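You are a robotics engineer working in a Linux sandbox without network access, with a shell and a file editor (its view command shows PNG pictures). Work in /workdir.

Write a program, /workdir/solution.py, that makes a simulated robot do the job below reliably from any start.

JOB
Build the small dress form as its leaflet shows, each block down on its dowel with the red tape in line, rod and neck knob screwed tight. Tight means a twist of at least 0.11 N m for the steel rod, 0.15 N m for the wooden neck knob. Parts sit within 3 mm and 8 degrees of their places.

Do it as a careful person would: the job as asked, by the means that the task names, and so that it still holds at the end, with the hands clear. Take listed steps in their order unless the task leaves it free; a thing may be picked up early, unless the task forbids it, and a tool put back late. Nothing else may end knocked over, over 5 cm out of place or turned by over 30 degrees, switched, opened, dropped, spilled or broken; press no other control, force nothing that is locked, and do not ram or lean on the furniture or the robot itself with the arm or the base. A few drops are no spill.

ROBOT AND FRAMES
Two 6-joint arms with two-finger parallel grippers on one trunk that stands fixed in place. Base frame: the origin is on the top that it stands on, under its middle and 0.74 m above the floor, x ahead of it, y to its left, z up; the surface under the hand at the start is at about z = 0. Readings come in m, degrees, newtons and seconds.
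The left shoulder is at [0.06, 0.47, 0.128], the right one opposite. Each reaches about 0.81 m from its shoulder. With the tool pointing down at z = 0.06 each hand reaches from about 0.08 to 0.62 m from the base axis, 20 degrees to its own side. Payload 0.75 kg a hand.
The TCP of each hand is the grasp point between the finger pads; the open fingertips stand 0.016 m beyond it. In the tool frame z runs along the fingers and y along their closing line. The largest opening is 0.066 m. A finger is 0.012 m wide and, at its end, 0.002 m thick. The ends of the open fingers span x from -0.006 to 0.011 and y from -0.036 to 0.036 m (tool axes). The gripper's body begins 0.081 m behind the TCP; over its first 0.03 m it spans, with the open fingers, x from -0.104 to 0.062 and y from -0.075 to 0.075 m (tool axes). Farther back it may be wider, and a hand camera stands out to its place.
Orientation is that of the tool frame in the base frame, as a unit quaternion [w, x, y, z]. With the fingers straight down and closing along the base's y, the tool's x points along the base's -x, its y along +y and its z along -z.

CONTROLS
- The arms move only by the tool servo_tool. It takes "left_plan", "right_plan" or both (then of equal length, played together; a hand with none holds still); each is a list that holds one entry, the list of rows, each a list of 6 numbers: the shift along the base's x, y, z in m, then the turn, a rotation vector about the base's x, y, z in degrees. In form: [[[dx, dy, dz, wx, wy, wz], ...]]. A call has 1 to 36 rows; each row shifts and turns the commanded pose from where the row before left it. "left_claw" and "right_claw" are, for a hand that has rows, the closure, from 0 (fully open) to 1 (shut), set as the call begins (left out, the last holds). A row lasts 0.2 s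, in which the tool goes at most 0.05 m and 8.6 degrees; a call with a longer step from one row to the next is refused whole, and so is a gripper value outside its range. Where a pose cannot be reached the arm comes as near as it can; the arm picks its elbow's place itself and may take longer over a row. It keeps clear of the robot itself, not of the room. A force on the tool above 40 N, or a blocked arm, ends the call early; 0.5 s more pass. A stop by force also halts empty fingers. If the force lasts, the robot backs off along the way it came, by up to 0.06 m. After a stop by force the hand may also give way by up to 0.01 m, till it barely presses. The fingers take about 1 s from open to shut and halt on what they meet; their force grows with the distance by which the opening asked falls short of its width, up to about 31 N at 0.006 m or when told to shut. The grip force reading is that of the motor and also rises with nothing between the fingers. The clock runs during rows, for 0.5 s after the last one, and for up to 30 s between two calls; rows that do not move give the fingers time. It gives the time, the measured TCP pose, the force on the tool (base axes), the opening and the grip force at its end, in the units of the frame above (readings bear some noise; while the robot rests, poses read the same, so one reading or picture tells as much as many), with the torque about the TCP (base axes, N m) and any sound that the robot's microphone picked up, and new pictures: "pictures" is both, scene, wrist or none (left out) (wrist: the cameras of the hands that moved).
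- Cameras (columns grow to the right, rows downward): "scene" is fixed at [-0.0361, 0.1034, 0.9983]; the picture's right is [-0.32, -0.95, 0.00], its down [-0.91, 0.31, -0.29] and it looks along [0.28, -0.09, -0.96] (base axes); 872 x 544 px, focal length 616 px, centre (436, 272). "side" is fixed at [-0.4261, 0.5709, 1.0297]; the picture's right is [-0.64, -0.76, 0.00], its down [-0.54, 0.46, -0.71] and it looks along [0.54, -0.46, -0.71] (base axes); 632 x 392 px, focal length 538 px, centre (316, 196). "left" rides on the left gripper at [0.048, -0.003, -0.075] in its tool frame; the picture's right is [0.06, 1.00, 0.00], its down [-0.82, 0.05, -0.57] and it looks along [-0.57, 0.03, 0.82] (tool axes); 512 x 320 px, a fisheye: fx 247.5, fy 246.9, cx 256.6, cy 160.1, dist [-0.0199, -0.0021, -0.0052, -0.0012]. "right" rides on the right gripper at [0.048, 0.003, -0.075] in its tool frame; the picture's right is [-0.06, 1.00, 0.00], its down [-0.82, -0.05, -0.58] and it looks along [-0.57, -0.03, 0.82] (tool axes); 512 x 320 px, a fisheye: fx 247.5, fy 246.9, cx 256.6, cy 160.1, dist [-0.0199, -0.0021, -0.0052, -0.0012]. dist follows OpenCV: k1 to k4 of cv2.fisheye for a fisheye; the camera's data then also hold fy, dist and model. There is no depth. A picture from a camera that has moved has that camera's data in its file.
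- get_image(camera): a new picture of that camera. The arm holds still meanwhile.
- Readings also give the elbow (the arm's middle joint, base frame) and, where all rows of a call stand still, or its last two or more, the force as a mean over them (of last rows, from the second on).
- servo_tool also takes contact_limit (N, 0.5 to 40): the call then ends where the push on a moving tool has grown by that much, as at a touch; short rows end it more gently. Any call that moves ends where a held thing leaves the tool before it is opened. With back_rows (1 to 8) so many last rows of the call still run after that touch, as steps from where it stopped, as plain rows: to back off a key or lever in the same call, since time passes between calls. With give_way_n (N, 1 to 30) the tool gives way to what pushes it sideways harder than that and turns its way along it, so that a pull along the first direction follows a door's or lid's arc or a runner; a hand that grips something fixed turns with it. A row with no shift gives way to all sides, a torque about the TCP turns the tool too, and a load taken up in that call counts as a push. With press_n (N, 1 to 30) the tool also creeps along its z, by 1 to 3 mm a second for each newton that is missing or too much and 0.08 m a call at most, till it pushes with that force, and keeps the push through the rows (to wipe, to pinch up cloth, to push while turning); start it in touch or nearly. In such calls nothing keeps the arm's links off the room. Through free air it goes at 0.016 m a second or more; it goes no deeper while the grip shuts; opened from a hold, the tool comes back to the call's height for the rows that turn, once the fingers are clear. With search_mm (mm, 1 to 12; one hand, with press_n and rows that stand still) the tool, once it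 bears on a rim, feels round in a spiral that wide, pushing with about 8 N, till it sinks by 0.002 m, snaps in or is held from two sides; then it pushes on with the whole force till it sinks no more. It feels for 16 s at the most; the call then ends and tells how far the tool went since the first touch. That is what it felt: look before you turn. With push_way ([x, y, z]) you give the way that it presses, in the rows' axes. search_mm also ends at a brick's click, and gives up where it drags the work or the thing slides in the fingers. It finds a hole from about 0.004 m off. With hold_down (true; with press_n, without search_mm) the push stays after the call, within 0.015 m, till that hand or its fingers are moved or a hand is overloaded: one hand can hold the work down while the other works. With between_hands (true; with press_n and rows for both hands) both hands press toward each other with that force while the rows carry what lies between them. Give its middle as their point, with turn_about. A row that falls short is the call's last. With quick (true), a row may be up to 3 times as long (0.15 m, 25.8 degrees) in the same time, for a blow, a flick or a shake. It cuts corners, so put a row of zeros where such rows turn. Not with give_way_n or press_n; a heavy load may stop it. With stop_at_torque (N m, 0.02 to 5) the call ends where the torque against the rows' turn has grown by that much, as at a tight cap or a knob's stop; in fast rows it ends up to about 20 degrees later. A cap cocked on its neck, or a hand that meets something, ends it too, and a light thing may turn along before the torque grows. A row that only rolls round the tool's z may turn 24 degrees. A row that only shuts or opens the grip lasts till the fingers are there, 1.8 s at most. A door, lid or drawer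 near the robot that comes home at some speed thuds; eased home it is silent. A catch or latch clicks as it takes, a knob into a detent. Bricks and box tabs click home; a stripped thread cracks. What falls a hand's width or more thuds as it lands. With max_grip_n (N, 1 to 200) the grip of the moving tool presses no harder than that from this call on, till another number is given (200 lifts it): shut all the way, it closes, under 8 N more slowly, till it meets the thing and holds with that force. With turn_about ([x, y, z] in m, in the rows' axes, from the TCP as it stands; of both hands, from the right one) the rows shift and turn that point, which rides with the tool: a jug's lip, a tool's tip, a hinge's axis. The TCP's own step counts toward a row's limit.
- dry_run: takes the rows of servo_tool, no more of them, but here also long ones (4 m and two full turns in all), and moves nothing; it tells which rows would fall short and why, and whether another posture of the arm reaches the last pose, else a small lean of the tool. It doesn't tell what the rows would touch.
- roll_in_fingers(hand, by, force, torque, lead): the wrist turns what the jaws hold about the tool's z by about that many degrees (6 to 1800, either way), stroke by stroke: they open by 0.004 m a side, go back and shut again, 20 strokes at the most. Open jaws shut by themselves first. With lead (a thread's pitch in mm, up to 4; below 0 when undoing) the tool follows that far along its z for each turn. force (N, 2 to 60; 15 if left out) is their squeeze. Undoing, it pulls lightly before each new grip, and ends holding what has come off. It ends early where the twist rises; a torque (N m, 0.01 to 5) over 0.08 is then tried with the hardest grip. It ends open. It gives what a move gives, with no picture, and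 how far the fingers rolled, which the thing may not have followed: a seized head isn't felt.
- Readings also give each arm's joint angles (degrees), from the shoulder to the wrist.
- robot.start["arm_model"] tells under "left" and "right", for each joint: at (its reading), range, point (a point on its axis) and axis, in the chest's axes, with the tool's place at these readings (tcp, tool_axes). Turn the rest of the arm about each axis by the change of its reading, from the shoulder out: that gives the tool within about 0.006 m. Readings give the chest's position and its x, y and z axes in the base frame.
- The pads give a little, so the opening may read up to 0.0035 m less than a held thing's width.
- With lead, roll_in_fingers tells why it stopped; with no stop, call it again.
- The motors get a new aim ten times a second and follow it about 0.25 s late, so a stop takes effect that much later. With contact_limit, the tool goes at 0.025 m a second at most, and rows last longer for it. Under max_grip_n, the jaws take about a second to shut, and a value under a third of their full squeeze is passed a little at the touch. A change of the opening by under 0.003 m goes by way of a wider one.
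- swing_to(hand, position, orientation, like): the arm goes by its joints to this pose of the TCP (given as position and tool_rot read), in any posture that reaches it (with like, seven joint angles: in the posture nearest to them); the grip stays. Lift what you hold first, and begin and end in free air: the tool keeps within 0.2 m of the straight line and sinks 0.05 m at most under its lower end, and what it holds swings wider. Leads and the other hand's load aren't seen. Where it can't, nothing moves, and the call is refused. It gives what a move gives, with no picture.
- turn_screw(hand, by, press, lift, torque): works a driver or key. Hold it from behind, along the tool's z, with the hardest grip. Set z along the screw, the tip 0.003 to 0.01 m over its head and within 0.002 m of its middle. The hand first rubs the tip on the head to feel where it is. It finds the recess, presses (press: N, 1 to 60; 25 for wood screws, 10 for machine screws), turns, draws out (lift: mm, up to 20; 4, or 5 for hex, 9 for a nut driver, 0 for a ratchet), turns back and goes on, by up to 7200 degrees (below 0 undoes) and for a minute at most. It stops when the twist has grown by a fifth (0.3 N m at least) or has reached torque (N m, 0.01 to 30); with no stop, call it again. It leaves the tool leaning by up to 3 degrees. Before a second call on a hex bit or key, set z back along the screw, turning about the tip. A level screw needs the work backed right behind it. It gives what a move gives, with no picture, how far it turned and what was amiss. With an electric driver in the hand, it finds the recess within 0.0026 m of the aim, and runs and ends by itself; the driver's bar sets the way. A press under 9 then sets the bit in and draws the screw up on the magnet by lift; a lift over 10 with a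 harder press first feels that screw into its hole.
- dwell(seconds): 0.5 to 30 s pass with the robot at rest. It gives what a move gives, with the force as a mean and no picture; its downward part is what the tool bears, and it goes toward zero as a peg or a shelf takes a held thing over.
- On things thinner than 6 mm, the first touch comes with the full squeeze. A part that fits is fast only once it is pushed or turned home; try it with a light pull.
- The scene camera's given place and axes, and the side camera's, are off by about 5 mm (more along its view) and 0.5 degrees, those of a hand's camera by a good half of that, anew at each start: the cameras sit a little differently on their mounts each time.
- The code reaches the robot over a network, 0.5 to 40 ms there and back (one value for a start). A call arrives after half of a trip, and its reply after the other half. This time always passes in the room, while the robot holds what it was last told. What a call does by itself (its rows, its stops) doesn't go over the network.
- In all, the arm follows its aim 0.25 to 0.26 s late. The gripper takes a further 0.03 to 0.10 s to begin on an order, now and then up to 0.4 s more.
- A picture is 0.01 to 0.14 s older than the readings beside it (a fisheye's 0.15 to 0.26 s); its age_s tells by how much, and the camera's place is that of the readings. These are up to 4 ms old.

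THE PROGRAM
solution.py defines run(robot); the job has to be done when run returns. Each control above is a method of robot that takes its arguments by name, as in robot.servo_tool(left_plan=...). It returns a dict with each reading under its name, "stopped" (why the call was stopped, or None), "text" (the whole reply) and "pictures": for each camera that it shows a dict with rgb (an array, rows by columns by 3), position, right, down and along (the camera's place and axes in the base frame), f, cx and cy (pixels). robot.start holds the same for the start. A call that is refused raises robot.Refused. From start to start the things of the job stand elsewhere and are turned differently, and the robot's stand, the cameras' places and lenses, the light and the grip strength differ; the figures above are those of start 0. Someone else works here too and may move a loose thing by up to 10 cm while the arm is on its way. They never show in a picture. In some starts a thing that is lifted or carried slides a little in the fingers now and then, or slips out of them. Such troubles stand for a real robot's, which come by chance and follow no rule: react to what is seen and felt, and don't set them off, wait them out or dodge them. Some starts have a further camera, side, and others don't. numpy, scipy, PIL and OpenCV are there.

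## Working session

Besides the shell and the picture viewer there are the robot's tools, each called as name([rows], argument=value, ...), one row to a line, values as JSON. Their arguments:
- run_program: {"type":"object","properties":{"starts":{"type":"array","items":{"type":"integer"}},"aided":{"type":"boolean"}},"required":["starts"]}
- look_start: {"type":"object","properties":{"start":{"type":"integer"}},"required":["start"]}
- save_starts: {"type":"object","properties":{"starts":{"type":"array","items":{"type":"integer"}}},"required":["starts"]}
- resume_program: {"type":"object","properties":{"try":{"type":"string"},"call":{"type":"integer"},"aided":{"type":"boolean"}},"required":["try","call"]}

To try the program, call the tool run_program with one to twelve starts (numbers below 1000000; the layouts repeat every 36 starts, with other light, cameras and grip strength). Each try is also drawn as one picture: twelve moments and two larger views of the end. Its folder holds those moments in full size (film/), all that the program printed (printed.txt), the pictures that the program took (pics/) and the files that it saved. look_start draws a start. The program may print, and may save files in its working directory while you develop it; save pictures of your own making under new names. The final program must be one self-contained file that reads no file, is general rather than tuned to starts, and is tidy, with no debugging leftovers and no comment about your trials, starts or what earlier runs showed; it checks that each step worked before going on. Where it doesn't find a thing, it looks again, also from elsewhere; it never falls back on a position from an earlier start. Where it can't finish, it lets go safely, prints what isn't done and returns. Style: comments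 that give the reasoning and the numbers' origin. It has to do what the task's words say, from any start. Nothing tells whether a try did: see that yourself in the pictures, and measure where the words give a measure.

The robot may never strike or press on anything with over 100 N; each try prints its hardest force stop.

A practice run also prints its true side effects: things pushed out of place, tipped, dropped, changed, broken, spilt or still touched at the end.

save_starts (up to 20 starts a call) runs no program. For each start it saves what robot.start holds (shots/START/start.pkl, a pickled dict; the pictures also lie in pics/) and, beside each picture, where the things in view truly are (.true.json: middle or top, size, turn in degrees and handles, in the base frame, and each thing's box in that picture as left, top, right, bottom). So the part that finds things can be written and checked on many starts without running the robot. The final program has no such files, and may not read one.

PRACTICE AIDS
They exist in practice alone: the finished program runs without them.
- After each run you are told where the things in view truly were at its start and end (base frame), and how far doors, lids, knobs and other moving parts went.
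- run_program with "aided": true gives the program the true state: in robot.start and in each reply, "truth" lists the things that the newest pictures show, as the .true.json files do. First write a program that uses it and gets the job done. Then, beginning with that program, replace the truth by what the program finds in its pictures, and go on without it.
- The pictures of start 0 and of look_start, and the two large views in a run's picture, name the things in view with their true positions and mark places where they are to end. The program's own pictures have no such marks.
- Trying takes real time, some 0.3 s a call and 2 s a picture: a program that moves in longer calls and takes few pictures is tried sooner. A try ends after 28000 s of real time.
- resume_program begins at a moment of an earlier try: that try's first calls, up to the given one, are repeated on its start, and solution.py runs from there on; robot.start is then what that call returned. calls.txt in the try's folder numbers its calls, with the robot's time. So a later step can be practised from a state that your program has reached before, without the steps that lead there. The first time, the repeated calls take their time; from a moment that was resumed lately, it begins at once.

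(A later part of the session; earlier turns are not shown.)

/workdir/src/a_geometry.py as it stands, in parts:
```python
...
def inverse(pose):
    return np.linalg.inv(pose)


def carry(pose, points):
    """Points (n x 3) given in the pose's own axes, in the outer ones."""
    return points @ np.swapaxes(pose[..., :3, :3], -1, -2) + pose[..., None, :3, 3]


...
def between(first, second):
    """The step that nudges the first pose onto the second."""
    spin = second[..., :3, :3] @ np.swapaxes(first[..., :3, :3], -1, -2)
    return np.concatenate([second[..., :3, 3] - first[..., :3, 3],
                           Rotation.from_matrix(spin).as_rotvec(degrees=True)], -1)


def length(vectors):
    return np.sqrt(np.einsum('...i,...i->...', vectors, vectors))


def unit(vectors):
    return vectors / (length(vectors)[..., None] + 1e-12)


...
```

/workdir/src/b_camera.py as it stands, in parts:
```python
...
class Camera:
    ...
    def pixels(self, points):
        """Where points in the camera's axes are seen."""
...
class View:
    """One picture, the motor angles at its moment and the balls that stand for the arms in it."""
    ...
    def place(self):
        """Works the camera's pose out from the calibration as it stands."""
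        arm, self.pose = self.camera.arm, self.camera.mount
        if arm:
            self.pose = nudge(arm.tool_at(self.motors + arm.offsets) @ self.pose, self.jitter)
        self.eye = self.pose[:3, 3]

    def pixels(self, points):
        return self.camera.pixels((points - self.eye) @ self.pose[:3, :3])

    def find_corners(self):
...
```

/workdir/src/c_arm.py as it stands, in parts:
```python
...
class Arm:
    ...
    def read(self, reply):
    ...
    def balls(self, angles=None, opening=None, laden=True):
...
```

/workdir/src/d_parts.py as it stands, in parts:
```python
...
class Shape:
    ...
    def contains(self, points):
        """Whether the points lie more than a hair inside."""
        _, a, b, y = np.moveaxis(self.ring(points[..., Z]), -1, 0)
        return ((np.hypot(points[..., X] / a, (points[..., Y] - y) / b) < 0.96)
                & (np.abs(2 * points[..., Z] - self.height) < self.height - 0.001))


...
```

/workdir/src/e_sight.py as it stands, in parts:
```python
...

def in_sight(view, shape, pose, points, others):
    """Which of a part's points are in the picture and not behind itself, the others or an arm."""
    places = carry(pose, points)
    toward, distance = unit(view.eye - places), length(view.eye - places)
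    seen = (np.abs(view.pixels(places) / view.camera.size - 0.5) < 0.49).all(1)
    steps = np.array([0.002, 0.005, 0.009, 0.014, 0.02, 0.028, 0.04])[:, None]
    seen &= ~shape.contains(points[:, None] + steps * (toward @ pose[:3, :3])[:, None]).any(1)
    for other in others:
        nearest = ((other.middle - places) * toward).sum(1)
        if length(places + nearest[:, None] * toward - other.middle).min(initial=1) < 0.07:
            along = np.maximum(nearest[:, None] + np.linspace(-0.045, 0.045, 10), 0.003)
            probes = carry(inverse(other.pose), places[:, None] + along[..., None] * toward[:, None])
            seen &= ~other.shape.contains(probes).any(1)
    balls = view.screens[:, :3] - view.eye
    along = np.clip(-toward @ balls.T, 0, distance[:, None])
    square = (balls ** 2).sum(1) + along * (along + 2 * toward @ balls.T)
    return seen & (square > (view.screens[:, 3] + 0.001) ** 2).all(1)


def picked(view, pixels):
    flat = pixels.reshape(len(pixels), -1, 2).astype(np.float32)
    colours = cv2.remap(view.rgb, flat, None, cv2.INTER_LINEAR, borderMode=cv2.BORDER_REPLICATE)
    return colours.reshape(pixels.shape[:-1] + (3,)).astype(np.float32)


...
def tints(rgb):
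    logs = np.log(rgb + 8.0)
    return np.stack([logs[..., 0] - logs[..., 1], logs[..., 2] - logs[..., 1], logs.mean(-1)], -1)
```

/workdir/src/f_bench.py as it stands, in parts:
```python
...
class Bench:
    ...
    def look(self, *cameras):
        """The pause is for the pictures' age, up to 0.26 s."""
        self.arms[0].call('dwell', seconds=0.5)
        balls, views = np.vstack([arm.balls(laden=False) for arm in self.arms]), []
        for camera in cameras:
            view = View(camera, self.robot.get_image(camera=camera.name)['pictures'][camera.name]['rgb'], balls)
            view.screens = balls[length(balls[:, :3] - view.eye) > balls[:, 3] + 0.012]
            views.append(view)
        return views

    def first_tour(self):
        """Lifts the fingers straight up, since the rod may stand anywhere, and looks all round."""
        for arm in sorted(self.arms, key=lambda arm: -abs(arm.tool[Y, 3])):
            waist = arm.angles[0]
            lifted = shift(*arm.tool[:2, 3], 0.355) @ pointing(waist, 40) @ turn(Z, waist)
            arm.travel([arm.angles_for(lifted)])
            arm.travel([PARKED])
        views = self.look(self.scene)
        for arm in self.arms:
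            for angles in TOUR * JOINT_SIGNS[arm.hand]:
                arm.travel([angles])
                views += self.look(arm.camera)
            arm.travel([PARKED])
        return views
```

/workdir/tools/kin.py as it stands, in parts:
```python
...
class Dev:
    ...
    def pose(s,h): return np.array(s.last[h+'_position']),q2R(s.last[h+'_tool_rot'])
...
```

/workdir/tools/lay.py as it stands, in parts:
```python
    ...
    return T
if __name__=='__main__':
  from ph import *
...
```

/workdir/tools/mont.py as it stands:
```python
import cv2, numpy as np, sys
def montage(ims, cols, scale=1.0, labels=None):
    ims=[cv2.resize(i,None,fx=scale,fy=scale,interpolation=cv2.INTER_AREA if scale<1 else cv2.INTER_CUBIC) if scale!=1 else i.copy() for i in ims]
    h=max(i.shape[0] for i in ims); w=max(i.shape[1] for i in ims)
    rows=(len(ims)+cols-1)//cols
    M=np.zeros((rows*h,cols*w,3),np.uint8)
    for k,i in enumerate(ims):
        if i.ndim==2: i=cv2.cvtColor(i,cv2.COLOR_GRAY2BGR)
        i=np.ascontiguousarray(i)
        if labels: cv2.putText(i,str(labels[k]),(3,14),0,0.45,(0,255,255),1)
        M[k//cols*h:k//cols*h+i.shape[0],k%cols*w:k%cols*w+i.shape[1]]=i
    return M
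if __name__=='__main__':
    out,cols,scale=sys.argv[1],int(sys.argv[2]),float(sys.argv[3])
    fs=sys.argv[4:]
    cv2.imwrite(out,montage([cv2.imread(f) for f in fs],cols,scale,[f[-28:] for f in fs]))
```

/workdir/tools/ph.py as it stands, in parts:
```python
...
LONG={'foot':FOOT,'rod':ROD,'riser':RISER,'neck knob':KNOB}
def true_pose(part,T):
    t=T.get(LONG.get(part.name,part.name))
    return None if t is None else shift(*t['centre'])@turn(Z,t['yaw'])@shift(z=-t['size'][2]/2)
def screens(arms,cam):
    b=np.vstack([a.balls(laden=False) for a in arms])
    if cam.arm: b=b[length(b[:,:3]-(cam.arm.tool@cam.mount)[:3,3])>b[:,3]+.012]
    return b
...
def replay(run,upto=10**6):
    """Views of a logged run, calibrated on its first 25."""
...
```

run_program(starts=[4,5,6,8,26,28,29,35], aided=true)

```text
start 4: the program ran to its end; ended at 146 s after 80 calls; force stops 0; side effects: none; picture: runs/015_start4/film.png
truly, at the start (base frame, m): dress form foot middle [0.242, 0.085, 0.017], turned 92.0 degrees; turned wooden riser middle [0.309, -0.265, 0.021], turned 173.0 degrees; hip block middle [0.376, 0.245, 0.035], turned -84.0 degrees; high hip block middle [0.213, 0.368, 0.032], turned 108.0 degrees; waist block middle [0.122, 0.24, 0.022], turned 167.0 degrees; bust block middle [0.339, 0.406, 0.039], turned 178.0 degrees; shoulder block middle [0.268, 0.205, 0.031], turned -173.0 degrees; neck piece middle [0.176, -0.08, 0.014], turned 27.0 degrees; steel rod middle [0.36, -0.215, 0.149], turned 90.0 degrees; wooden neck knob middle [0.176, -0.276, 0.015], turned -117.0 degrees; stem board middle [0.29, -0.165, 0.012], turned -90.0 degrees; dress form leaflet middle [0.525, 0.055, 0.133], turned -90.0 degrees; green t-shirt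 middle [0.533, 0.404, 0.029], its own corners (two of the hem, then the upper outer ends) [[0.553, 0.452, 0.002], [0.547, 0.386, 0.001], [0.553, 0.318, 0.001], [0.495, 0.469, 0.001]], the middle of its top edge [0.518, 0.349, 0.022], 20% lying open; block board middle [0.29, 0.305, 0.006], turned -90.0 degrees; purple shorts middle [0.365, 0.684, 0.022], its own corners (two of the hem, then the upper outer ends) [[0.342, 0.628, 0.002], [0.347, 0.737, 0.001], [0.37, 0.731, 0.015], [0.392, 0.723, 0.001]], the middle of its top edge [0.349, 0.77, 0.024], 29% lying open; folded brown shorts middle [0.482, 0.381, 0.627], turned -91.0 degrees
truly, at the end (base frame, m): dress form foot middle [0.242, 0.085, 0.017], turned 92.0 degrees; turned wooden riser middle [0.309, -0.265, 0.021], turned 173.0 degrees; hip block middle [0.376, 0.245, 0.035], turned -84.0 degrees; high hip block middle [0.213, 0.368, 0.032], turned 108.0 degrees; waist block middle [0.122, 0.24, 0.022], turned 167.0 degrees; bust block middle [0.339, 0.406, 0.039], turned 178.0 degrees; shoulder block middle [0.268, 0.205, 0.031], turned -173.0 degrees; neck piece middle [0.176, -0.08, 0.014], turned 27.0 degrees; steel rod middle [0.36, -0.215, 0.149], turned 90.0 degrees; wooden neck knob middle [0.176, -0.276, 0.015], turned -117.0 degrees; folded brown shorts middle [0.482, 0.381, 0.627], turned -91.0 degrees; folded blue t-shirt middle [0.505, -0.266, 0.63], turned -91.0 degrees; green t-shirt middle [0.533, 0.404, 0.029], its own corners (two of the hem, then the upper outer ends) [[0.553, 0.452, 0.002], [0.547, 0.386, 0.001], [0.553, 0.318, 0.001], [0.495, 0.469, 0.001]], the middle of its top edge [0.518, 0.349, 0.022], 20% lying open; folded yellow t-shirt middle [0.495, -0.27, 0.651], turned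 -89.0 degrees; orange t-shirt middle [0.543, -0.294, 0.029], its own corners (two of the hem, then the upper outer ends) [[0.523, -0.342, 0.002], [0.529, -0.276, 0.001], [0.523, -0.208, 0.001], [0.581, -0.359, 0.001]], the middle of its top edge [0.558, -0.239, 0.022], 20% lying open; purple shorts middle [0.365, 0.684, 0.022], its own corners (two of the hem, then the upper outer ends) [[0.342, 0.628, 0.002], [0.347, 0.737, 0.001], [0.37, 0.731, 0.015], [0.392, 0.723, 0.001]], the middle of its top edge [0.349, 0.77, 0.024], 29% lying open

start 5: the program ran to its end; ended at 144 s after 80 calls; force stops 0; side effects: none; picture: runs/015_start5/film.png
truly, at the start (base frame, m): dress form foot middle [0.201, -0.017, 0.017], turned -56.0 degrees; turned wooden riser middle [0.162, -0.21, 0.028], turned -84.0 degrees; hip block middle [0.276, 0.195, 0.035], turned -84.0 degrees; high hip block middle [0.189, 0.317, 0.032], turned -98.0 degrees; waist block middle [0.097, 0.255, 0.034], turned -91.0 degrees; bust block middle [0.273, 0.317, 0.039], turned -94.0 degrees; shoulder block middle [0.189, 0.193, 0.031], turned -87.0 degrees; neck piece middle [0.074, -0.223, 0.009], turned -64.0 degrees; steel rod middle [0.26, -0.265, 0.149], turned 90.0 degrees; wooden neck knob middle [0.216, -0.219, 0.027], turned 39.0 degrees; dress form leaflet middle [0.425, 0.005, 0.133], turned -90.0 degrees; green t-shirt middle [0.433, 0.354, 0.029], its own corners (two of the hem, then the upper outer ends) [[0.453, 0.402, 0.002], [0.447, 0.336, 0.001], [0.453, 0.268, 0.001], [0.395, 0.419, 0.001]], the middle of its top edge [0.418, 0.299, 0.022], 20% lying open; block board middle [0.19, 0.255, 0.006], turned -90.0 degrees; stem board middle [0.19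, -0.215, 0.012], turned -90.0 degrees; orange t-shirt middle [0.443, -0.344, 0.029], its own corners (two of the hem, then the upper outer ends) [[0.423, -0.392, 0.002], [0.429, -0.326, 0.001], [0.423, -0.258, 0.001], [0.481, -0.409, 0.001]], the middle of its top edge [0.458, -0.289, 0.022], 20% lying open
truly, at the end (base frame, m): dress form foot middle [0.201, -0.017, 0.017], turned -56.0 degrees; turned wooden riser middle [0.162, -0.21, 0.028], turned -84.0 degrees; hip block middle [0.276, 0.195, 0.035], turned -84.0 degrees; high hip block middle [0.189, 0.317, 0.032], turned -98.0 degrees; waist block middle [0.097, 0.255, 0.034], turned -91.0 degrees; bust block middle [0.273, 0.317, 0.039], turned -94.0 degrees; shoulder block middle [0.189, 0.193, 0.031], turned -87.0 degrees; neck piece middle [0.074, -0.223, 0.009], turned -64.0 degrees; steel rod middle [0.26, -0.265, 0.149], turned 90.0 degrees; wooden neck knob middle [0.216, -0.219, 0.027], turned 39.0 degrees; green t-shirt middle [0.433, 0.354, 0.029], its own corners (two of the hem, then the upper outer ends) [[0.453, 0.402, 0.002], [0.447, 0.336, 0.001], [0.453, 0.268, 0.001], [0.395, 0.419, 0.001]], the middle of its top edge [0.418, 0.299, 0.022], 20% lying open; orange t-shirt middle [0.443, -0.344, 0.029], its own corners (two of the hem, then the upper outer ends) [[0.423, -0.392, 0.002], [0.429, -0.326, 0.001], [0.423, -0.258, 0.001], [0.481, -0.409, 0.001]], the middle of its top edge [0.458, -0.289, 0.022], 20% lying open; purple shorts middle [0.265, 0.634, 0.022], its own corners (two of the hem, then the upper outer ends) [[0.242, 0.578, 0.002], [0.247, 0.687, 0.001], [0.27, 0.681, 0.015], [0.292, 0.673, 0.001]], the middle of its top edge [0.249, 0.72, 0.024], 29% lying open

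start 6: the program ran to its end; ended at 145 s after 80 calls; force stops 0; side effects: none; picture: runs/015_start6/film.png
truly, at the start (base frame, m): dress form foot middle [0.14, -0.029, 0.017], turned 11.0 degrees; turned wooden riser middle [0.16, -0.326, 0.016], turned 140.0 degrees; hip block middle [0.11, 0.146, 0.035], turned 83.0 degrees; high hip block middle [0.154, 0.329, 0.032], turned -15.0 degrees; waist block middle [0.011, 0.175, 0.022], turned 178.0 degrees; bust block middle [0.261, 0.308, 0.039], turned -170.0 degrees; shoulder block middle [0.228, 0.114, 0.026], turned 22.0 degrees; neck piece middle [0.101, -0.163, 0.021], turned -126.0 degrees; steel rod middle [0.259, -0.26, 0.149], turned 89.0 degrees; wooden neck knob middle [0.034, -0.095, 0.015], turned 91.0 degrees; dress form leaflet middle [0.428, 0.01, 0.133], turned -89.0 degrees; block board middle [0.19, 0.255, 0.006], turned -90.0 degrees; green t-shirt middle [0.433, 0.354, 0.029], its own corners (two of the hem, then the upper outer ends) [[0.453, 0.402, 0.002], [0.447, 0.336, 0.001], [0.453, 0.268, 0.001], [0.395, 0.419, 0.001]], the middle of its top edge [0.418, 0.299, 0.022], 20% lying open; stem board middle [0.19, -0.208, 0.012], turned -91.0 degrees; orange t-shirt middle [0.443, -0.344, 0.029], its own corners (two of the hem, then the upper outer ends) [[0.423, -0.392, 0.002], [0.429, -0.326, 0.001], [0.423, -0.258, 0.001], [0.481, -0.409, 0.001]], the middle of its top edge [0.458, -0.289, 0.022], 20% lying open; folded brown shorts middle [0.382, 0.331, 0.627], turned -91.0 degrees
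truly, at the end (base frame, m): dress form foot middle [0.14, -0.029, 0.017], turned 11.0 degrees; turned wooden riser middle [0.16, -0.326, 0.016], turned 140.0 degrees; hip block middle [0.11, 0.146, 0.035], turned 83.0 degrees; high hip block middle [0.154, 0.329, 0.032], turned -15.0 degrees; waist block middle [0.011, 0.175, 0.022], turned 178.0 degrees; bust block middle [0.261, 0.308, 0.039], turned -170.0 degrees; shoulder block middle [0.228, 0.114, 0.026], turned 22.0 degrees; neck piece middle [0.101, -0.163, 0.021], turned -126.0 degrees; steel rod middle [0.259, -0.26, 0.149], turned 89.0 degrees; wooden neck knob middle [0.034, -0.095, 0.015], turned 91.0 degrees; folded brown shorts middle [0.382, 0.331, 0.627], turned -91.0 degrees; folded teal shorts middle [0.385, 0.328, 0.643], turned -89.0 degrees; green t-shirt middle [0.433, 0.354, 0.029], its own corners (two of the hem, then the upper outer ends) [[0.453, 0.402, 0.002], [0.447, 0.336, 0.001], [0.453, 0.268, 0.001], [0.395, 0.419, 0.001]], the middle of its top edge [0.418, 0.299, 0.022], 20% lying open; orange t-shirt middle [0.443, -0.344, 0.029], its own corners (two of the hem, then the upper outer ends) [[0.423, -0.392, 0.002], [0.429, -0.326, 0.001], [0.423, -0.258, 0.001], [0.481, -0.409, 0.001]], the middle of its top edge [0.458, -0.289, 0.022], 20% lying open; purple shorts middle [0.265, 0.634, 0.022], its own corners (two of the hem, then the upper outer ends) [[0.242, 0.578, 0.002], [0.247, 0.687, 0.001], [0.27, 0.681, 0.015], [0.292, 0.673, 0.001]], the middle of its top edge [0.249, 0.72, 0.024], 29% lying open

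start 8: the program ran to its end; ended at 147 s after 80 calls; force stops 0; side effects: none; picture: runs/015_start8/film.png
truly, at the start (base frame, m): dress form foot middle [0.192, -0.075, 0.017], turned -122.0 degrees; turned wooden riser middle [0.337, -0.227, 0.028], turned 89.0 degrees; hip block middle [0.314, 0.142, 0.035], turned -87.0 degrees; high hip block middle [0.175, 0.347, 0.028], turned 149.0 degrees; waist block middle [0.135, 0.236, 0.034], turned -16.0 degrees; bust block middle [0.346, 0.344, 0.034], turned -89.0 degrees; shoulder block middle [0.164, 0.079, 0.028], turned -168.0 degrees; neck piece middle [0.213, -0.33, 0.021], turned 107.0 degrees; steel rod middle [0.31, -0.315, 0.149], turned 90.0 degrees; wooden neck knob middle [0.074, -0.242, 0.015], turned -2.0 degrees; dress form leaflet middle [0.483, -0.041, 0.133], turned -91.0 degrees; block board middle [0.231, 0.207, 0.006], turned -93.0 degrees; stem board middle [0.24, -0.265, 0.012], turned -90.0 degrees; green t-shirt middle [0.483, 0.304, 0.029], its own corners (two of the hem, then the upper outer ends) [[0.502, 0.352, 0.002], [0.497, 0.286, 0.001], [0.503, 0.218, 0.001], [0.445, 0.369, 0.001]], the middle of its top edge [0.468, 0.249, 0.022], 20% lying open; orange t-shirt middle [0.494, -0.393, 0.029], its own corners (two of the hem, then the upper outer ends) [[0.474, -0.441, 0.002], [0.479, -0.376, 0.001], [0.473, -0.308, 0.001], [0.531, -0.459, 0.001]], the middle of its top edge [0.508, -0.339, 0.022], 20% lying open
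truly, at the end (base frame, m): dress form foot middle [0.192, -0.075, 0.017], turned -122.0 degrees; turned wooden riser middle [0.337, -0.227, 0.028], turned 89.0 degrees; hip block middle [0.314, 0.142, 0.035], turned -87.0 degrees; high hip block middle [0.175, 0.347, 0.028], turned 149.0 degrees; waist block middle [0.135, 0.236, 0.034], turned -16.0 degrees; bust block middle [0.346, 0.344, 0.034], turned -89.0 degrees; shoulder block middle [0.164, 0.079, 0.028], turned -168.0 degrees; neck piece middle [0.213, -0.33, 0.021], turned 107.0 degrees; steel rod middle [0.31, -0.315, 0.149], turned 90.0 degrees; wooden neck knob middle [0.074, -0.242, 0.015], turned -2.0 degrees; orange t-shirt middle [0.494, -0.393, 0.029], its own corners (two of the hem, then the upper outer ends) [[0.474, -0.441, 0.002], [0.479, -0.376, 0.001], [0.473, -0.308, 0.001], [0.531, -0.459, 0.001]], the middle of its top edge [0.508, -0.339, 0.022], 20% lying open; purple shorts middle [0.314, 0.584, 0.022], its own corners (two of the hem, then the upper outer ends) [[0.291, 0.528, 0.002], [0.297, 0.637, 0.001], [0.32, 0.631, 0.015], [0.342, 0.624, 0.001]], the middle of its top edge [0.299, 0.67, 0.024], 29% lying open; green t-shirt middle [0.483, 0.304, 0.029], its own corners (two of the hem, then the upper outer ends) [[0.502, 0.352, 0.002], [0.497, 0.286, 0.001], [0.503, 0.218, 0.001], [0.445, 0.369, 0.001]], the middle of its top edge [0.468, 0.249, 0.022], 20% lying open; stem board middle [0.24, -0.265, 0.012], turned -90.0 degrees

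start 26: the program ran to its end; ended at 145 s after 80 calls; force stops 0; side effects: none; picture: runs/015_start26/film.png
truly, at the start (base frame, m): dress form foot middle [0.229, 0.047, 0.017], turned -87.0 degrees; turned wooden riser middle [0.269, -0.097, 0.017], turned 152.0 degrees; hip block middle [0.376, 0.195, 0.035], turned -84.0 degrees; high hip block middle [0.2, 0.325, 0.032], turned -167.0 degrees; waist block middle [0.372, -0.085, 0.022], turned -159.0 degrees; bust block middle [0.115, 0.205, 0.027], turned -69.0 degrees; shoulder block middle [0.355, 0.312, 0.031], turned -134.0 degrees; neck piece middle [0.379, -0.018, 0.009], turned 84.0 degrees; steel rod middle [0.36, -0.265, 0.149], turned 90.0 degrees; wooden neck knob middle [0.37, 0.047, 0.015], turned 84.0 degrees; block board middle [0.29, 0.255, 0.006], turned -90.0 degrees; dress form leaflet middle [0.525, 0.005, 0.133], turned -90.0 degrees; stem board middle [0.29, -0.215, 0.012], turned -90.0 degrees; green t-shirt middle [0.532, 0.354, 0.029], its own corners (two of the hem, then the upper outer ends) [[0.552, 0.402, 0.002], [0.547, 0.336, 0.001], [0.553, 0.268, 0.001], [0.495, 0.419, 0.001]], the middle of its top edge [0.518, 0.299, 0.022], 20% lying open; thread stand base middle [0.425, 0.005, 0.638], turned -90.0 degrees; orange t-shirt middle [0.543, -0.343, 0.029], its own corners (two of the hem, then the upper outer ends) [[0.524, -0.391, 0.002], [0.529, -0.326, 0.001], [0.523, -0.258, 0.001], [0.581, -0.409, 0.001]], the middle of its top edge [0.558, -0.289, 0.022], 20% lying open
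truly, at the end (base frame, m): dress form foot middle [0.229, 0.047, 0.017], turned -87.0 degrees; turned wooden riser middle [0.269, -0.097, 0.017], turned 152.0 degrees; hip block middle [0.376, 0.195, 0.035], turned -84.0 degrees; high hip block middle [0.2, 0.325, 0.032], turned -167.0 degrees; waist block middle [0.372, -0.085, 0.022], turned -159.0 degrees; bust block middle [0.115, 0.205, 0.027], turned -69.0 degrees; shoulder block middle [0.355, 0.312, 0.031], turned -134.0 degrees; neck piece middle [0.379, -0.018, 0.009], turned 84.0 degrees; steel rod middle [0.36, -0.265, 0.149], turned 90.0 degrees; wooden neck knob middle [0.37, 0.047, 0.015], turned 84.0 degrees; folded blue t-shirt middle [0.505, -0.315, 0.63], turned -91.0 degrees; folded yellow t-shirt middle [0.495, -0.319, 0.651], turned -89.0 degrees; orange t-shirt middle [0.543, -0.343, 0.029], its own corners (two of the hem, then the upper outer ends) [[0.524, -0.391, 0.002], [0.529, -0.326, 0.001], [0.523, -0.258, 0.001], [0.581, -0.409, 0.001]], the middle of its top edge [0.558, -0.289, 0.022], 20% lying open; green t-shirt middle [0.532, 0.354, 0.029], its own corners (two of the hem, then the upper outer ends) [[0.552, 0.402, 0.002], [0.547, 0.336, 0.001], [0.553, 0.268, 0.001], [0.495, 0.419, 0.001]], the middle of its top edge [0.518, 0.299, 0.022], 20% lying open; purple shorts middle [0.364, 0.634, 0.022], its own corners (two of the hem, then the upper outer ends) [[0.341, 0.578, 0.002], [0.347, 0.687, 0.001], [0.37, 0.681, 0.015], [0.392, 0.674, 0.001]], the middle of its top edge [0.349, 0.72, 0.024], 29% lying open; block board middle [0.29, 0.255, 0.006], turned -90.0 degrees

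start 28: the program ran to its end; ended at 145 s after 80 calls; force stops 0; side effects: none; picture: runs/015_start28/film.png
truly, at the start (base frame, m): dress form foot middle [0.28, 0.001, 0.017], turned 66.0 degrees; turned wooden riser middle [0.2, -0.325, 0.016], turned 118.0 degrees; hip block middle [0.326, 0.208, 0.035], turned -85.0 degrees; high hip block middle [0.24, 0.331, 0.032], turned -99.0 degrees; waist block middle [0.131, 0.285, 0.034], turned -153.0 degrees; bust block middle [0.324, 0.33, 0.039], turned -95.0 degrees; shoulder block middle [0.238, 0.207, 0.031], turned -88.0 degrees; neck piece middle [0.161, -0.108, 0.014], turned -174.0 degrees; steel rod middle [0.31, -0.265, 0.149], turned 90.0 degrees; wooden neck knob middle [0.28, -0.12, 0.02], turned 78.0 degrees; dress form leaflet middle [0.475, 0.005, 0.133], turned -90.0 degrees; block board middle [0.24, 0.269, 0.006], turned -91.0 degrees; green t-shirt middle [0.483, 0.354, 0.029], its own corners (two of the hem, then the upper outer ends) [[0.503, 0.402, 0.002], [0.497, 0.336, 0.001], [0.503, 0.268, 0.001], [0.445, 0.419, 0.001]], the middle of its top edge [0.468, 0.299, 0.022], 20% lying open; stem board middle [0.24, -0.215, 0.012], turned -90.0 degrees; thread stand base middle [0.375, 0.005, 0.638], turned -90.0 degrees; orange t-shirt middle [0.493, -0.344, 0.029], its own corners (two of the hem, then the upper outer ends) [[0.473, -0.392, 0.002], [0.479, -0.326, 0.001], [0.473, -0.258, 0.001], [0.531, -0.409, 0.001]], the middle of its top edge [0.508, -0.289, 0.022], 20% lying open
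truly, at the end (base frame, m): dress form foot middle [0.28, 0.001, 0.017], turned 66.0 degrees; turned wooden riser middle [0.2, -0.325, 0.016], turned 118.0 degrees; hip block middle [0.326, 0.208, 0.035], turned -85.0 degrees; high hip block middle [0.24, 0.331, 0.032], turned -99.0 degrees; waist block middle [0.131, 0.285, 0.034], turned -153.0 degrees; bust block middle [0.324, 0.33, 0.039], turned -95.0 degrees; shoulder block middle [0.238, 0.207, 0.031], turned -88.0 degrees; neck piece middle [0.161, -0.108, 0.014], turned -174.0 degrees; steel rod middle [0.31, -0.265, 0.149], turned 90.0 degrees; wooden neck knob middle [0.28, -0.12, 0.02], turned 78.0 degrees; folded blue t-shirt middle [0.455, -0.316, 0.63], turned -91.0 degrees; folded yellow t-shirt middle [0.445, -0.32, 0.651], turned -89.0 degrees; orange t-shirt middle [0.493, -0.344, 0.029], its own corners (two of the hem, then the upper outer ends) [[0.473, -0.392, 0.002], [0.479, -0.326, 0.001], [0.473, -0.258, 0.001], [0.531, -0.409, 0.001]], the middle of its top edge [0.508, -0.289, 0.022], 20% lying open; green t-shirt middle [0.483, 0.354, 0.029], its own corners (two of the hem, then the upper outer ends) [[0.503, 0.402, 0.002], [0.497, 0.336, 0.001], [0.503, 0.268, 0.001], [0.445, 0.419, 0.001]], the middle of its top edge [0.468, 0.299, 0.022], 20% lying open; purple shorts middle [0.315, 0.634, 0.022], its own corners (two of the hem, then the upper outer ends) [[0.292, 0.578, 0.002], [0.297, 0.687, 0.001], [0.32, 0.681, 0.015], [0.342, 0.673, 0.001]], the middle of its top edge [0.299, 0.72, 0.024], 29% lying open; block board middle [0.24, 0.269, 0.006], turned -91.0 degrees

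start 29: the program ran to its end; ended at 147 s after 80 calls; force stops 0; side effects: none; picture: runs/015_start29/film.png
truly, at the start (base frame, m): dress form foot middle [0.268, -0.083, 0.017], turned 6.0 degrees; turned wooden riser middle [0.379, -0.067, 0.016], turned 108.0 degrees; hip block middle [0.376, 0.145, 0.035], turned -84.0 degrees; high hip block middle [0.262, 0.319, 0.032], turned -13.0 degrees; waist block middle [0.179, 0.189, 0.034], turned 0.0 degrees; bust block middle [0.374, 0.304, 0.039], turned 78.0 degrees; shoulder block middle [0.292, 0.106, 0.031], turned 78.0 degrees; neck piece middle [0.212, -0.189, 0.021], turned -20.0 degrees; steel rod middle [0.367, -0.303, 0.149], turned 93.0 degrees; wooden neck knob middle [0.15, -0.348, 0.011], turned 107.0 degrees; block board middle [0.29, 0.205, 0.006], turned -90.0 degrees; dress form leaflet middle [0.531, -0.037, 0.133], turned -90.0 degrees; stem board middle [0.294, -0.257, 0.012], turned -87.0 degrees; green t-shirt middle [0.533, 0.304, 0.029], its own corners (two of the hem, then the upper outer ends) [[0.553, 0.352, 0.002], [0.547, 0.286, 0.001], [0.553, 0.218, 0.001], [0.495, 0.369, 0.001]], the middle of its top edge [0.518, 0.249, 0.022], 20% lying open; thread stand base middle [0.425, -0.045, 0.638], turned -90.0 degrees; orange t-shirt middle [0.543, -0.394, 0.029], its own corners (two of the hem, then the upper outer ends) [[0.523, -0.442, 0.002], [0.529, -0.376, 0.001], [0.523, -0.308, 0.001], [0.581, -0.459, 0.001]], the middle of its top edge [0.558, -0.339, 0.022], 20% lying open
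truly, at the end (base frame, m): dress form foot middle [0.268, -0.083, 0.017], turned 6.0 degrees; turned wooden riser middle [0.379, -0.067, 0.016], turned 108.0 degrees; hip block middle [0.376, 0.145, 0.035], turned -84.0 degrees; high hip block middle [0.262, 0.319, 0.032], turned -13.0 degrees; waist block middle [0.179, 0.189, 0.034], turned 0.0 degrees; bust block middle [0.374, 0.304, 0.039], turned 78.0 degrees; shoulder block middle [0.292, 0.106, 0.031], turned 78.0 degrees; neck piece middle [0.212, -0.189, 0.021], turned -20.0 degrees; steel rod middle [0.367, -0.303, 0.149], turned 93.0 degrees; wooden neck knob middle [0.15, -0.348, 0.011], turned 107.0 degrees; folded blue t-shirt middle [0.505, -0.366, 0.63], turned -91.0 degrees; folded yellow t-shirt middle [0.495, -0.37, 0.651], turned -89.0 degrees; purple shorts middle [0.365, 0.584, 0.022], its own corners (two of the hem, then the upper outer ends) [[0.342, 0.528, 0.002], [0.347, 0.637, 0.001], [0.37, 0.631, 0.015], [0.392, 0.623, 0.001]], the middle of its top edge [0.349, 0.67, 0.024], 29% lying open; orange t-shirt middle [0.543, -0.394, 0.029], its own corners (two of the hem, then the upper outer ends) [[0.523, -0.442, 0.002], [0.529, -0.376, 0.001], [0.523, -0.308, 0.001], [0.581, -0.459, 0.001]], the middle of its top edge [0.558, -0.339, 0.022], 20% lying open; green t-shirt middle [0.533, 0.304, 0.029], its own corners (two of the hem, then the upper outer ends) [[0.553, 0.352, 0.002], [0.547, 0.286, 0.001], [0.553, 0.218, 0.001], [0.495, 0.369, 0.001]], the middle of its top edge [0.518, 0.249, 0.022], 20% lying open; stem board middle [0.294, -0.257, 0.012], turned -87.0 degrees

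start 35: the program ran to its end; ended at 145 s after 80 calls; force stops 0; side effects: none; picture: runs/015_start35/film.png
truly, at the start (base frame, m): dress form foot middle [0.342, -0.088, 0.017], turned 3.0 degrees; turned wooden riser middle [0.343, -0.4, 0.016], turned 102.0 degrees; hip block middle [0.262, 0.038, 0.023], turned -24.0 degrees; high hip block middle [0.266, 0.357, 0.027], turned -126.0 degrees; waist block middle [0.157, 0.253, 0.031], turned -10.0 degrees; bust block middle [0.367, 0.106, 0.039], turned -86.0 degrees; shoulder block middle [0.226, 0.157, 0.031], turned -82.0 degrees; neck piece middle [0.299, -0.286, 0.021], turned 86.0 degrees; steel rod middle [0.36, -0.315, 0.149], turned 90.0 degrees; wooden neck knob middle [0.413, -0.193, 0.014], turned -81.0 degrees; dress form leaflet middle [0.528, -0.059, 0.133], turned -91.0 degrees; block board middle [0.29, 0.205, 0.006], turned -90.0 degrees; stem board middle [0.29, -0.265, 0.012], turned -90.0 degrees; green t-shirt middle [0.533, 0.304, 0.029], its own corners (two of the hem, then the upper outer ends) [[0.552, 0.352, 0.002], [0.547, 0.286, 0.001], [0.553, 0.218, 0.001], [0.495, 0.369, 0.001]], the middle of its top edge [0.518, 0.249, 0.022], 20% lying open; orange t-shirt middle [0.544, -0.393, 0.029], its own corners (two of the hem, then the upper outer ends) [[0.524, -0.441, 0.002], [0.529, -0.376, 0.001], [0.523, -0.308, 0.001], [0.581, -0.459, 0.001]], the middle of its top edge [0.558, -0.339, 0.022], 20% lying open
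truly, at the end (base frame, m): dress form foot middle [0.342, -0.088, 0.017], turned 3.0 degrees; turned wooden riser middle [0.343, -0.4, 0.016], turned 102.0 degrees; hip block middle [0.262, 0.038, 0.023], turned -24.0 degrees; high hip block middle [0.266, 0.357, 0.027], turned -126.0 degrees; waist block middle [0.157, 0.253, 0.031], turned -10.0 degrees; bust block middle [0.367, 0.106, 0.039], turned -86.0 degrees; shoulder block middle [0.226, 0.157, 0.031], turned -82.0 degrees; neck piece middle [0.299, -0.286, 0.021], turned 86.0 degrees; steel rod middle [0.36, -0.315, 0.149], turned 90.0 degrees; wooden neck knob middle [0.413, -0.193, 0.014], turned -81.0 degrees; purple shorts middle [0.364, 0.584, 0.022], its own corners (two of the hem, then the upper outer ends) [[0.341, 0.528, 0.002], [0.347, 0.637, 0.001], [0.37, 0.631, 0.015], [0.392, 0.624, 0.001]], the middle of its top edge [0.349, 0.67, 0.024], 29% lying open; orange t-shirt middle [0.544, -0.393, 0.029], its own corners (two of the hem, then the upper outer ends) [[0.524, -0.441, 0.002], [0.529, -0.376, 0.001], [0.523, -0.308, 0.001], [0.581, -0.459, 0.001]], the middle of its top edge [0.558, -0.339, 0.022], 20% lying open; green t-shirt middle [0.533, 0.304, 0.029], its own corners (two of the hem, then the upper outer ends) [[0.552, 0.352, 0.002], [0.547, 0.286, 0.001], [0.553, 0.218, 0.001], [0.495, 0.369, 0.001]], the middle of its top edge [0.518, 0.249, 0.022], 20% lying open; stem board middle [0.29, -0.265, 0.012], turned -90.0 degrees
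```

```bash
cd /workdir; cat runs/015_*/out.txt
```

```text
173.42786622047424
172.9458773136139
183.75277042388916
170.62328457832336
176.331782579422
180.39507293701172
176.29290890693665
179.90331387519836
```

```bash
cd /workdir
cd tools; export OMP_NUM_THREADS=1; cat > t_col.py <<'EOF'
from ph import *
import collections
np.set_printoptions(precision=2)
g=np.stack(np.meshgrid(np.arange(.1,.32,.01),np.arange(-.35,.35,.01),[0.],indexing='ij'),-1).reshape(-1,3)
S=collections.defaultdict(list)
for n in(4,5,6,8,26,28,29,35):
    t=time.time();B,V=replay(f'015_start{n}');t=time.time()-t;T=V[-1].truth
    P=[p for p in B.parts if T[LONG.get(p.name,p.name)]['tilt']<2]
    for p in P: p.pose=true_pose(p,T)
    e=np.array([[between(p.pose,fit(p.shape,p.pose,vs,[.003]*3+[.01,.01,3*p.shape.is_block],[o for o in P if o is not p],2)[0])[:3]*1e3 for vs in(V[1:13],V[13:])] for p in P])
    W=[]
    for v in V:
        px=v.pixels(g);c=tints(picked(v,px))[(abs(px/v.camera.size-.5)<.5).all(1)];c=c[(length(c[:,:2])<.25)&(c[:,2]>4.4)]
        v.white=np.median(c,0) if len(c)>30 else np.full(3,np.nan);W.append(v.white)
    W=np.array(W)
    print(n,round(t),len(B.points),'L',np.median(e[:,0],0).round(1),'R',np.median(e[:,1],0).round(1),'foot L-R',(e[0,0]-e[0,1]).round(1),'white',W[0],np.nanmean(W[1:13],0),np.nanstd(W[1:13],0))
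    for p in P:
        p.pose=fit(p.shape,p.pose,V,[.003]*3+[.01,.01,3*p.shape.is_block],[o for o in P if o is not p],2)[0]
        for v in V:
            for m,s in p.shape.spots.items():
                s=s.reshape(-1,2,3);to=unit(carry(inverse(p.pose),v.eye[None])-s[:,0]);s=s[(to*s[:,1]).sum(1)>.35]
                if len(s): s=s[in_sight(v,p.shape,p.pose,s[:,0],[o for o in P if o is not p])]
                if len(s) and np.isfinite(v.white[0]): S[m].append(tints(picked(v,v.pixels(carry(p.pose,s[:,0]))))-v.white)
for m,c in S.items(): c=np.vstack(c);print(m,len(c),*np.percentile(c,[5,50,95],axis=0))
cv2.imwrite('../v/a.png',montage([cv2.resize(v.rgb[...,::-1],(512,320)) for v in V[:13]],4,.7))
EOF
python3 t_col.py
```

```text
4 5 664 L [-3.8 -0.3 -1.2] R [-3.9  0.4 -1.2] foot L-R [ 0.4 -1.  -0.1] white [-0.07 -0.05  5.11] [-0.03 -0.07  5.26] [0.01 0.01 0.11]
5 5 574 L [ 0.9  0.9 -0.5] R [-0.   1.9 -1.5] foot L-R [ 0.2 -1.8 -0.5] white [-0.07 -0.01  5.46] [-0.   -0.04  5.44] [0.03 0.04 0.15]
6 5 644 L [ 0.7 -2.8 -2. ] R [-0.3 -1.9  0.5] foot L-R [ 1.  -1.7 -2.9] white [-0.12 -0.01  5.19] [-0.04 -0.05  5.35] [0.01 0.   0.1 ]
8 5 678 L [-8.4  0.2 -0.3] R [-9.   1.1  0.8] foot L-R [-0.  -1.8 -1.2] white [-0.03 -0.04  5.28] [-0.01 -0.04  5.42] [0.01 0.01 0.22]
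26 4 550 L [-3.7 -2.6 -3.5] R [-3.9 -2.4 -3. ] foot L-R [0.2 0.3 0. ] white [-0.   -0.09  5.35] [-0.02 -0.09  5.14] [0.02 0.   0.25]
28 5 691 L [ 1.9 -0.5 -2.5] R [ 1.7  0.2 -1.6] foot L-R [ 0.4 -0.4 -0.2] white [ 0.02 -0.11  5.34] [-0.01 -0.08  5.37] [0.02 0.01 0.28]
29 5 748 L [ 6.3  2.1 -1. ] R [ 6.6  3.2 -1.9] foot L-R [-0.5 -1.5  0.6] white [-0.03 -0.07  5.36] [ 0.01 -0.06  5.28] [0.02 0.03 0.29]
35 5 603 L [ 2.7  0.3 -1.2] R [ 2.4 -0.2 -1.2] foot L-R [ 0.4 -0.1 -0.7] white [-0.01 -0.09  5.29] [-0.   -0.04  5.33] [0.02 0.03 0.39]
black 22825 [-0.02 -0.05 -1.3 ] [ 0.04  0.01 -0.95] [ 0.09  0.05 -0.48]
brass 3863 [ 0.12 -1.53 -1.36] [ 0.32 -0.9  -0.91] [ 0.5  -0.27 -0.24]
wood 18289 [ 0.07 -0.37 -0.58] [ 0.23 -0.29 -0.25] [ 0.29 -0.19 -0.03]
red 803 [ 0.18 -0.5  -1.72] [ 0.4  -0.25 -0.98] [ 1.05 -0.05 -0.48]
blue 805 [ 0.02 -0.3  -1.34] [ 0.09 -0.05 -0.73] [ 0.25  0.03 -0.48]
linen 43367 [ 0.02 -0.45 -1.21] [ 0.13 -0.21 -0.54] [ 0.26 -0.06  0.  ]
green 722 [-0.04 -0.5  -1.44] [ 0.02 -0.31 -0.8 ] [ 0.22 -0.2  -0.52]
yellow 907 [ 0.14 -0.56 -1.18] [ 0.21 -0.42 -0.71] [ 0.3  -0.28 -0.48]
walnut 6368 [ 0.07 -0.47 -1.74] [ 0.3  -0.25 -1.  ] [ 0.45 -0.05 -0.43]
```

View /workdir/v/a.png

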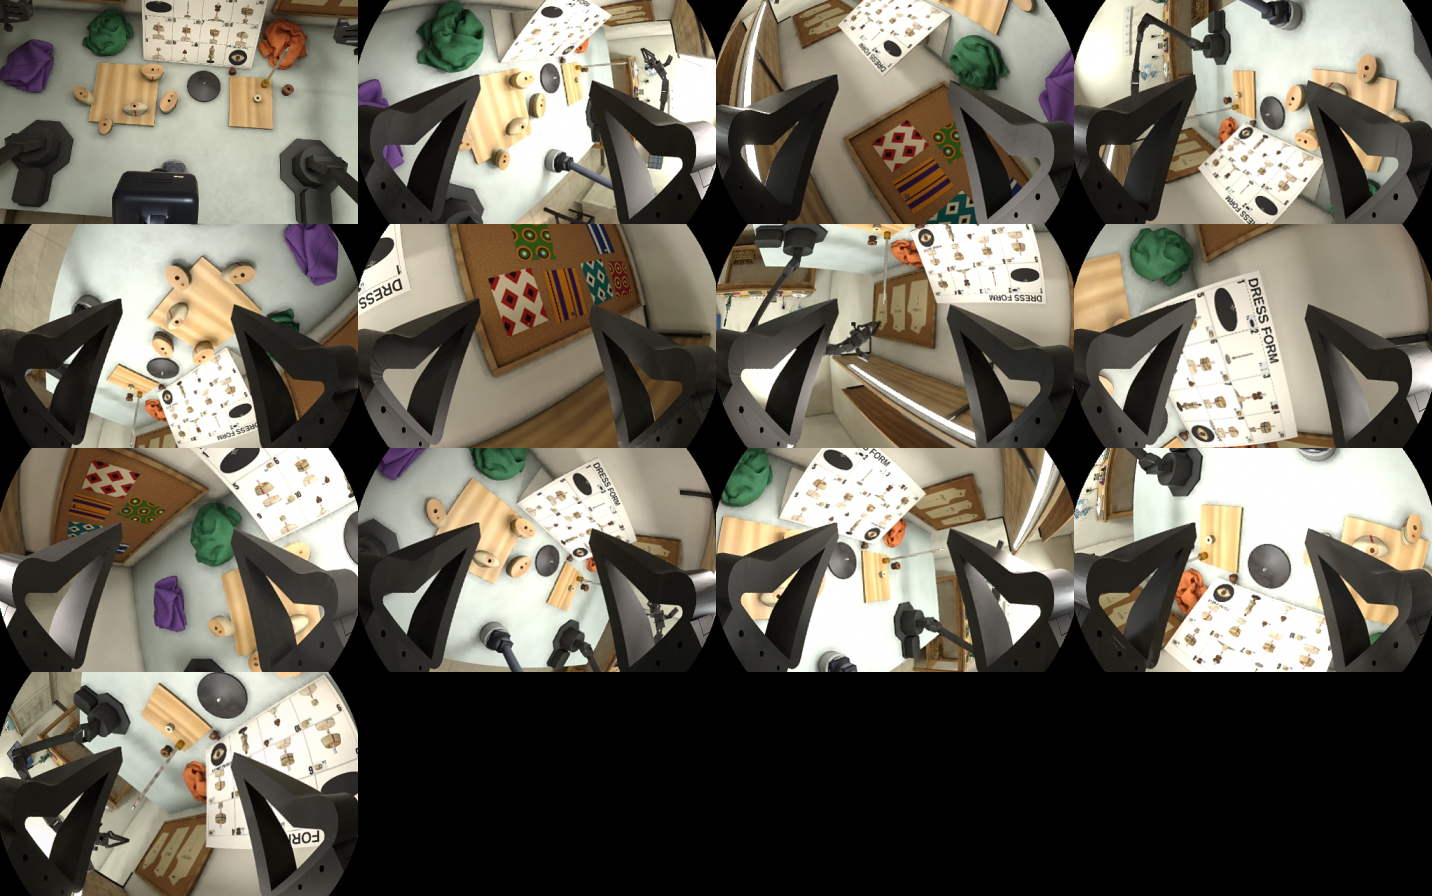

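```bash
cd /workdir/tools; export OMP_NUM_THREADS=1; python3 - <<'EOF'
s=open('../src/e_sight.py').read()
a=s.index('def in_sight');b=s.index('def picked')
s=s[:a]+'''def in_sight(view, shape, pose, points, others):
    """Which of a part's points are in the picture and not behind itself, the others or an arm."""
    places = carry(pose, points)
    toward, seen = unit(view.eye - places), view.shows(places)
    steps = np.array([0.002, 0.005, 0.009, 0.014, 0.02, 0.028, 0.04])[:, None]
    seen &= ~shape.contains(points[:, None] + steps * (toward @ pose[:3, :3])[:, None]).any(1)
    for other in others:
        nearest = ((other.middle - places) * toward).sum(1)
        if length(places + nearest.clip(0)[:, None] * toward - other.middle).min(initial=1) < 0.07:
            along = np.maximum(nearest[:, None] + np.linspace(-0.045, 0.045, 10), 0.003)
            probes = carry(inverse(other.pose), places[:, None] + along[..., None] * toward[:, None])
            seen &= ~other.shape.contains(probes).any(1)
    return seen


'''+s[b:]
open('../src/e_sight.py','w').write(s)
s=open('../src/b_camera.py').read()
s=s.replace('''        self.eye = self.pose[:3, 3]

    def pixels(self, points):
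        return self.camera.pixels((points - self.eye) @ self.pose[:3, :3])
''','''        self.eye, self.clear_to = self.pose[:3, 3], None

    def pixels(self, points):
        return self.camera.pixels((points - self.eye) @ self.pose[:3, :3])

    def shows(self, points):
        """Which points are in the picture and not behind an arm."""
        if self.clear_to is None:
            columns, rows = (np.arange(1, size, 3) for size in self.camera.size)
            rays = self.camera.rays(np.stack(np.meshgrid(columns, rows), -1))
            clear_to = np.where(rays[..., Z] > 0.55, 9.0, 0)  # a fisheye's corners are black
            for middle, radius in zip((self.screens[:, :3] - self.eye) @ self.pose[:3, :3], self.screens[:, 3]):
                rim = np.sqrt(max(middle @ middle - (radius + 0.001) ** 2, 0))
                if rim > 0.02:  # nearer than that is only the camera's own housing
                    clear_to[(rays @ middle > rim) & (clear_to > rim)] = rim
            self.clear_to = np.pad(clear_to, 1)
        cell = np.clip(self.pixels(points) / 3 + 1, 0, np.array(self.clear_to.shape[::-1]) - 1).astype(int)
        return length(points - self.eye) + 0.002 < self.clear_to[cell[..., 1], cell[..., 0]]
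''')
open('../src/b_camera.py','w').write(s)
s=open('../src/f_bench.py').read()
a=s.index("        balls, views = np");b=s.index("    def first_tour")
s=s[:a]+'''        balls = np.vstack([arm.balls(laden=False) for arm in self.arms])
        return [View(camera, self.robot.get_image(camera=camera.name)['pictures'][camera.name]['rgb'], balls)
                for camera in cameras]

'''+s[b:]
open('../src/f_bench.py','w').write(s)
EOF
cat > t_stack.py <<'EOF'
from ph import *
CELL=.003
GRID=np.stack(np.meshgrid(np.arange(-.06,.6,CELL),np.arange(-.57,.6,CELL),0.,indexing='ij'),-1)[:,:,0]
def planes(views,levels):
    total=np.zeros((len(levels),)+GRID.shape);count=np.full(total.shape[:-1],1e-6)
    for v in views:
        g=GRID[50:130:3,70:310:3].reshape(-1,3);c=tints(picked(v,v.pixels(g)))[v.shows(g)];c=c[(length(c[:,:2])<.25)&(c[:,2]>4.4)]
        if len(c)<30: continue
        white=np.median(c,0)
        for k,z in enumerate(levels):
            P=GRID+(0,0,z);to=v.eye-P;d=length(to);w=v.shows(P)*(v.camera.focal[0]*to[...,2]/d**2/700).clip(0,1.5)**2*(1 if white[2]<5.53 else .2)
            total[k]+=w[...,None]*(tints(picked(v,v.pixels(P)))-white);count[k]+=w
    return total/count[...,None],count
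if __name__=='__main__':
  ims=[]
  for n in(4,6,29):
    B,V=replay(f'015_start{n}');t=time.time();F,c=planes(V,[.012,.045]);print(time.time()-t)
    for f in F:
        g=f[...,2]-(f[...,0]+f[...,1])/3;im=np.exp(np.stack([g+1.5*f[...,1],g,g+1.5*f[...,0]],-1))*190
        ims.append(im.clip(0,255).astype(np.uint8)[::-1,::-1])
  cv2.imwrite('../v/a.png',montage(ims,2,1.8))
EOF
python3 t_stack.py
```

```text
0.7959253787994385
0.7361583709716797
0.6414129734039307
```

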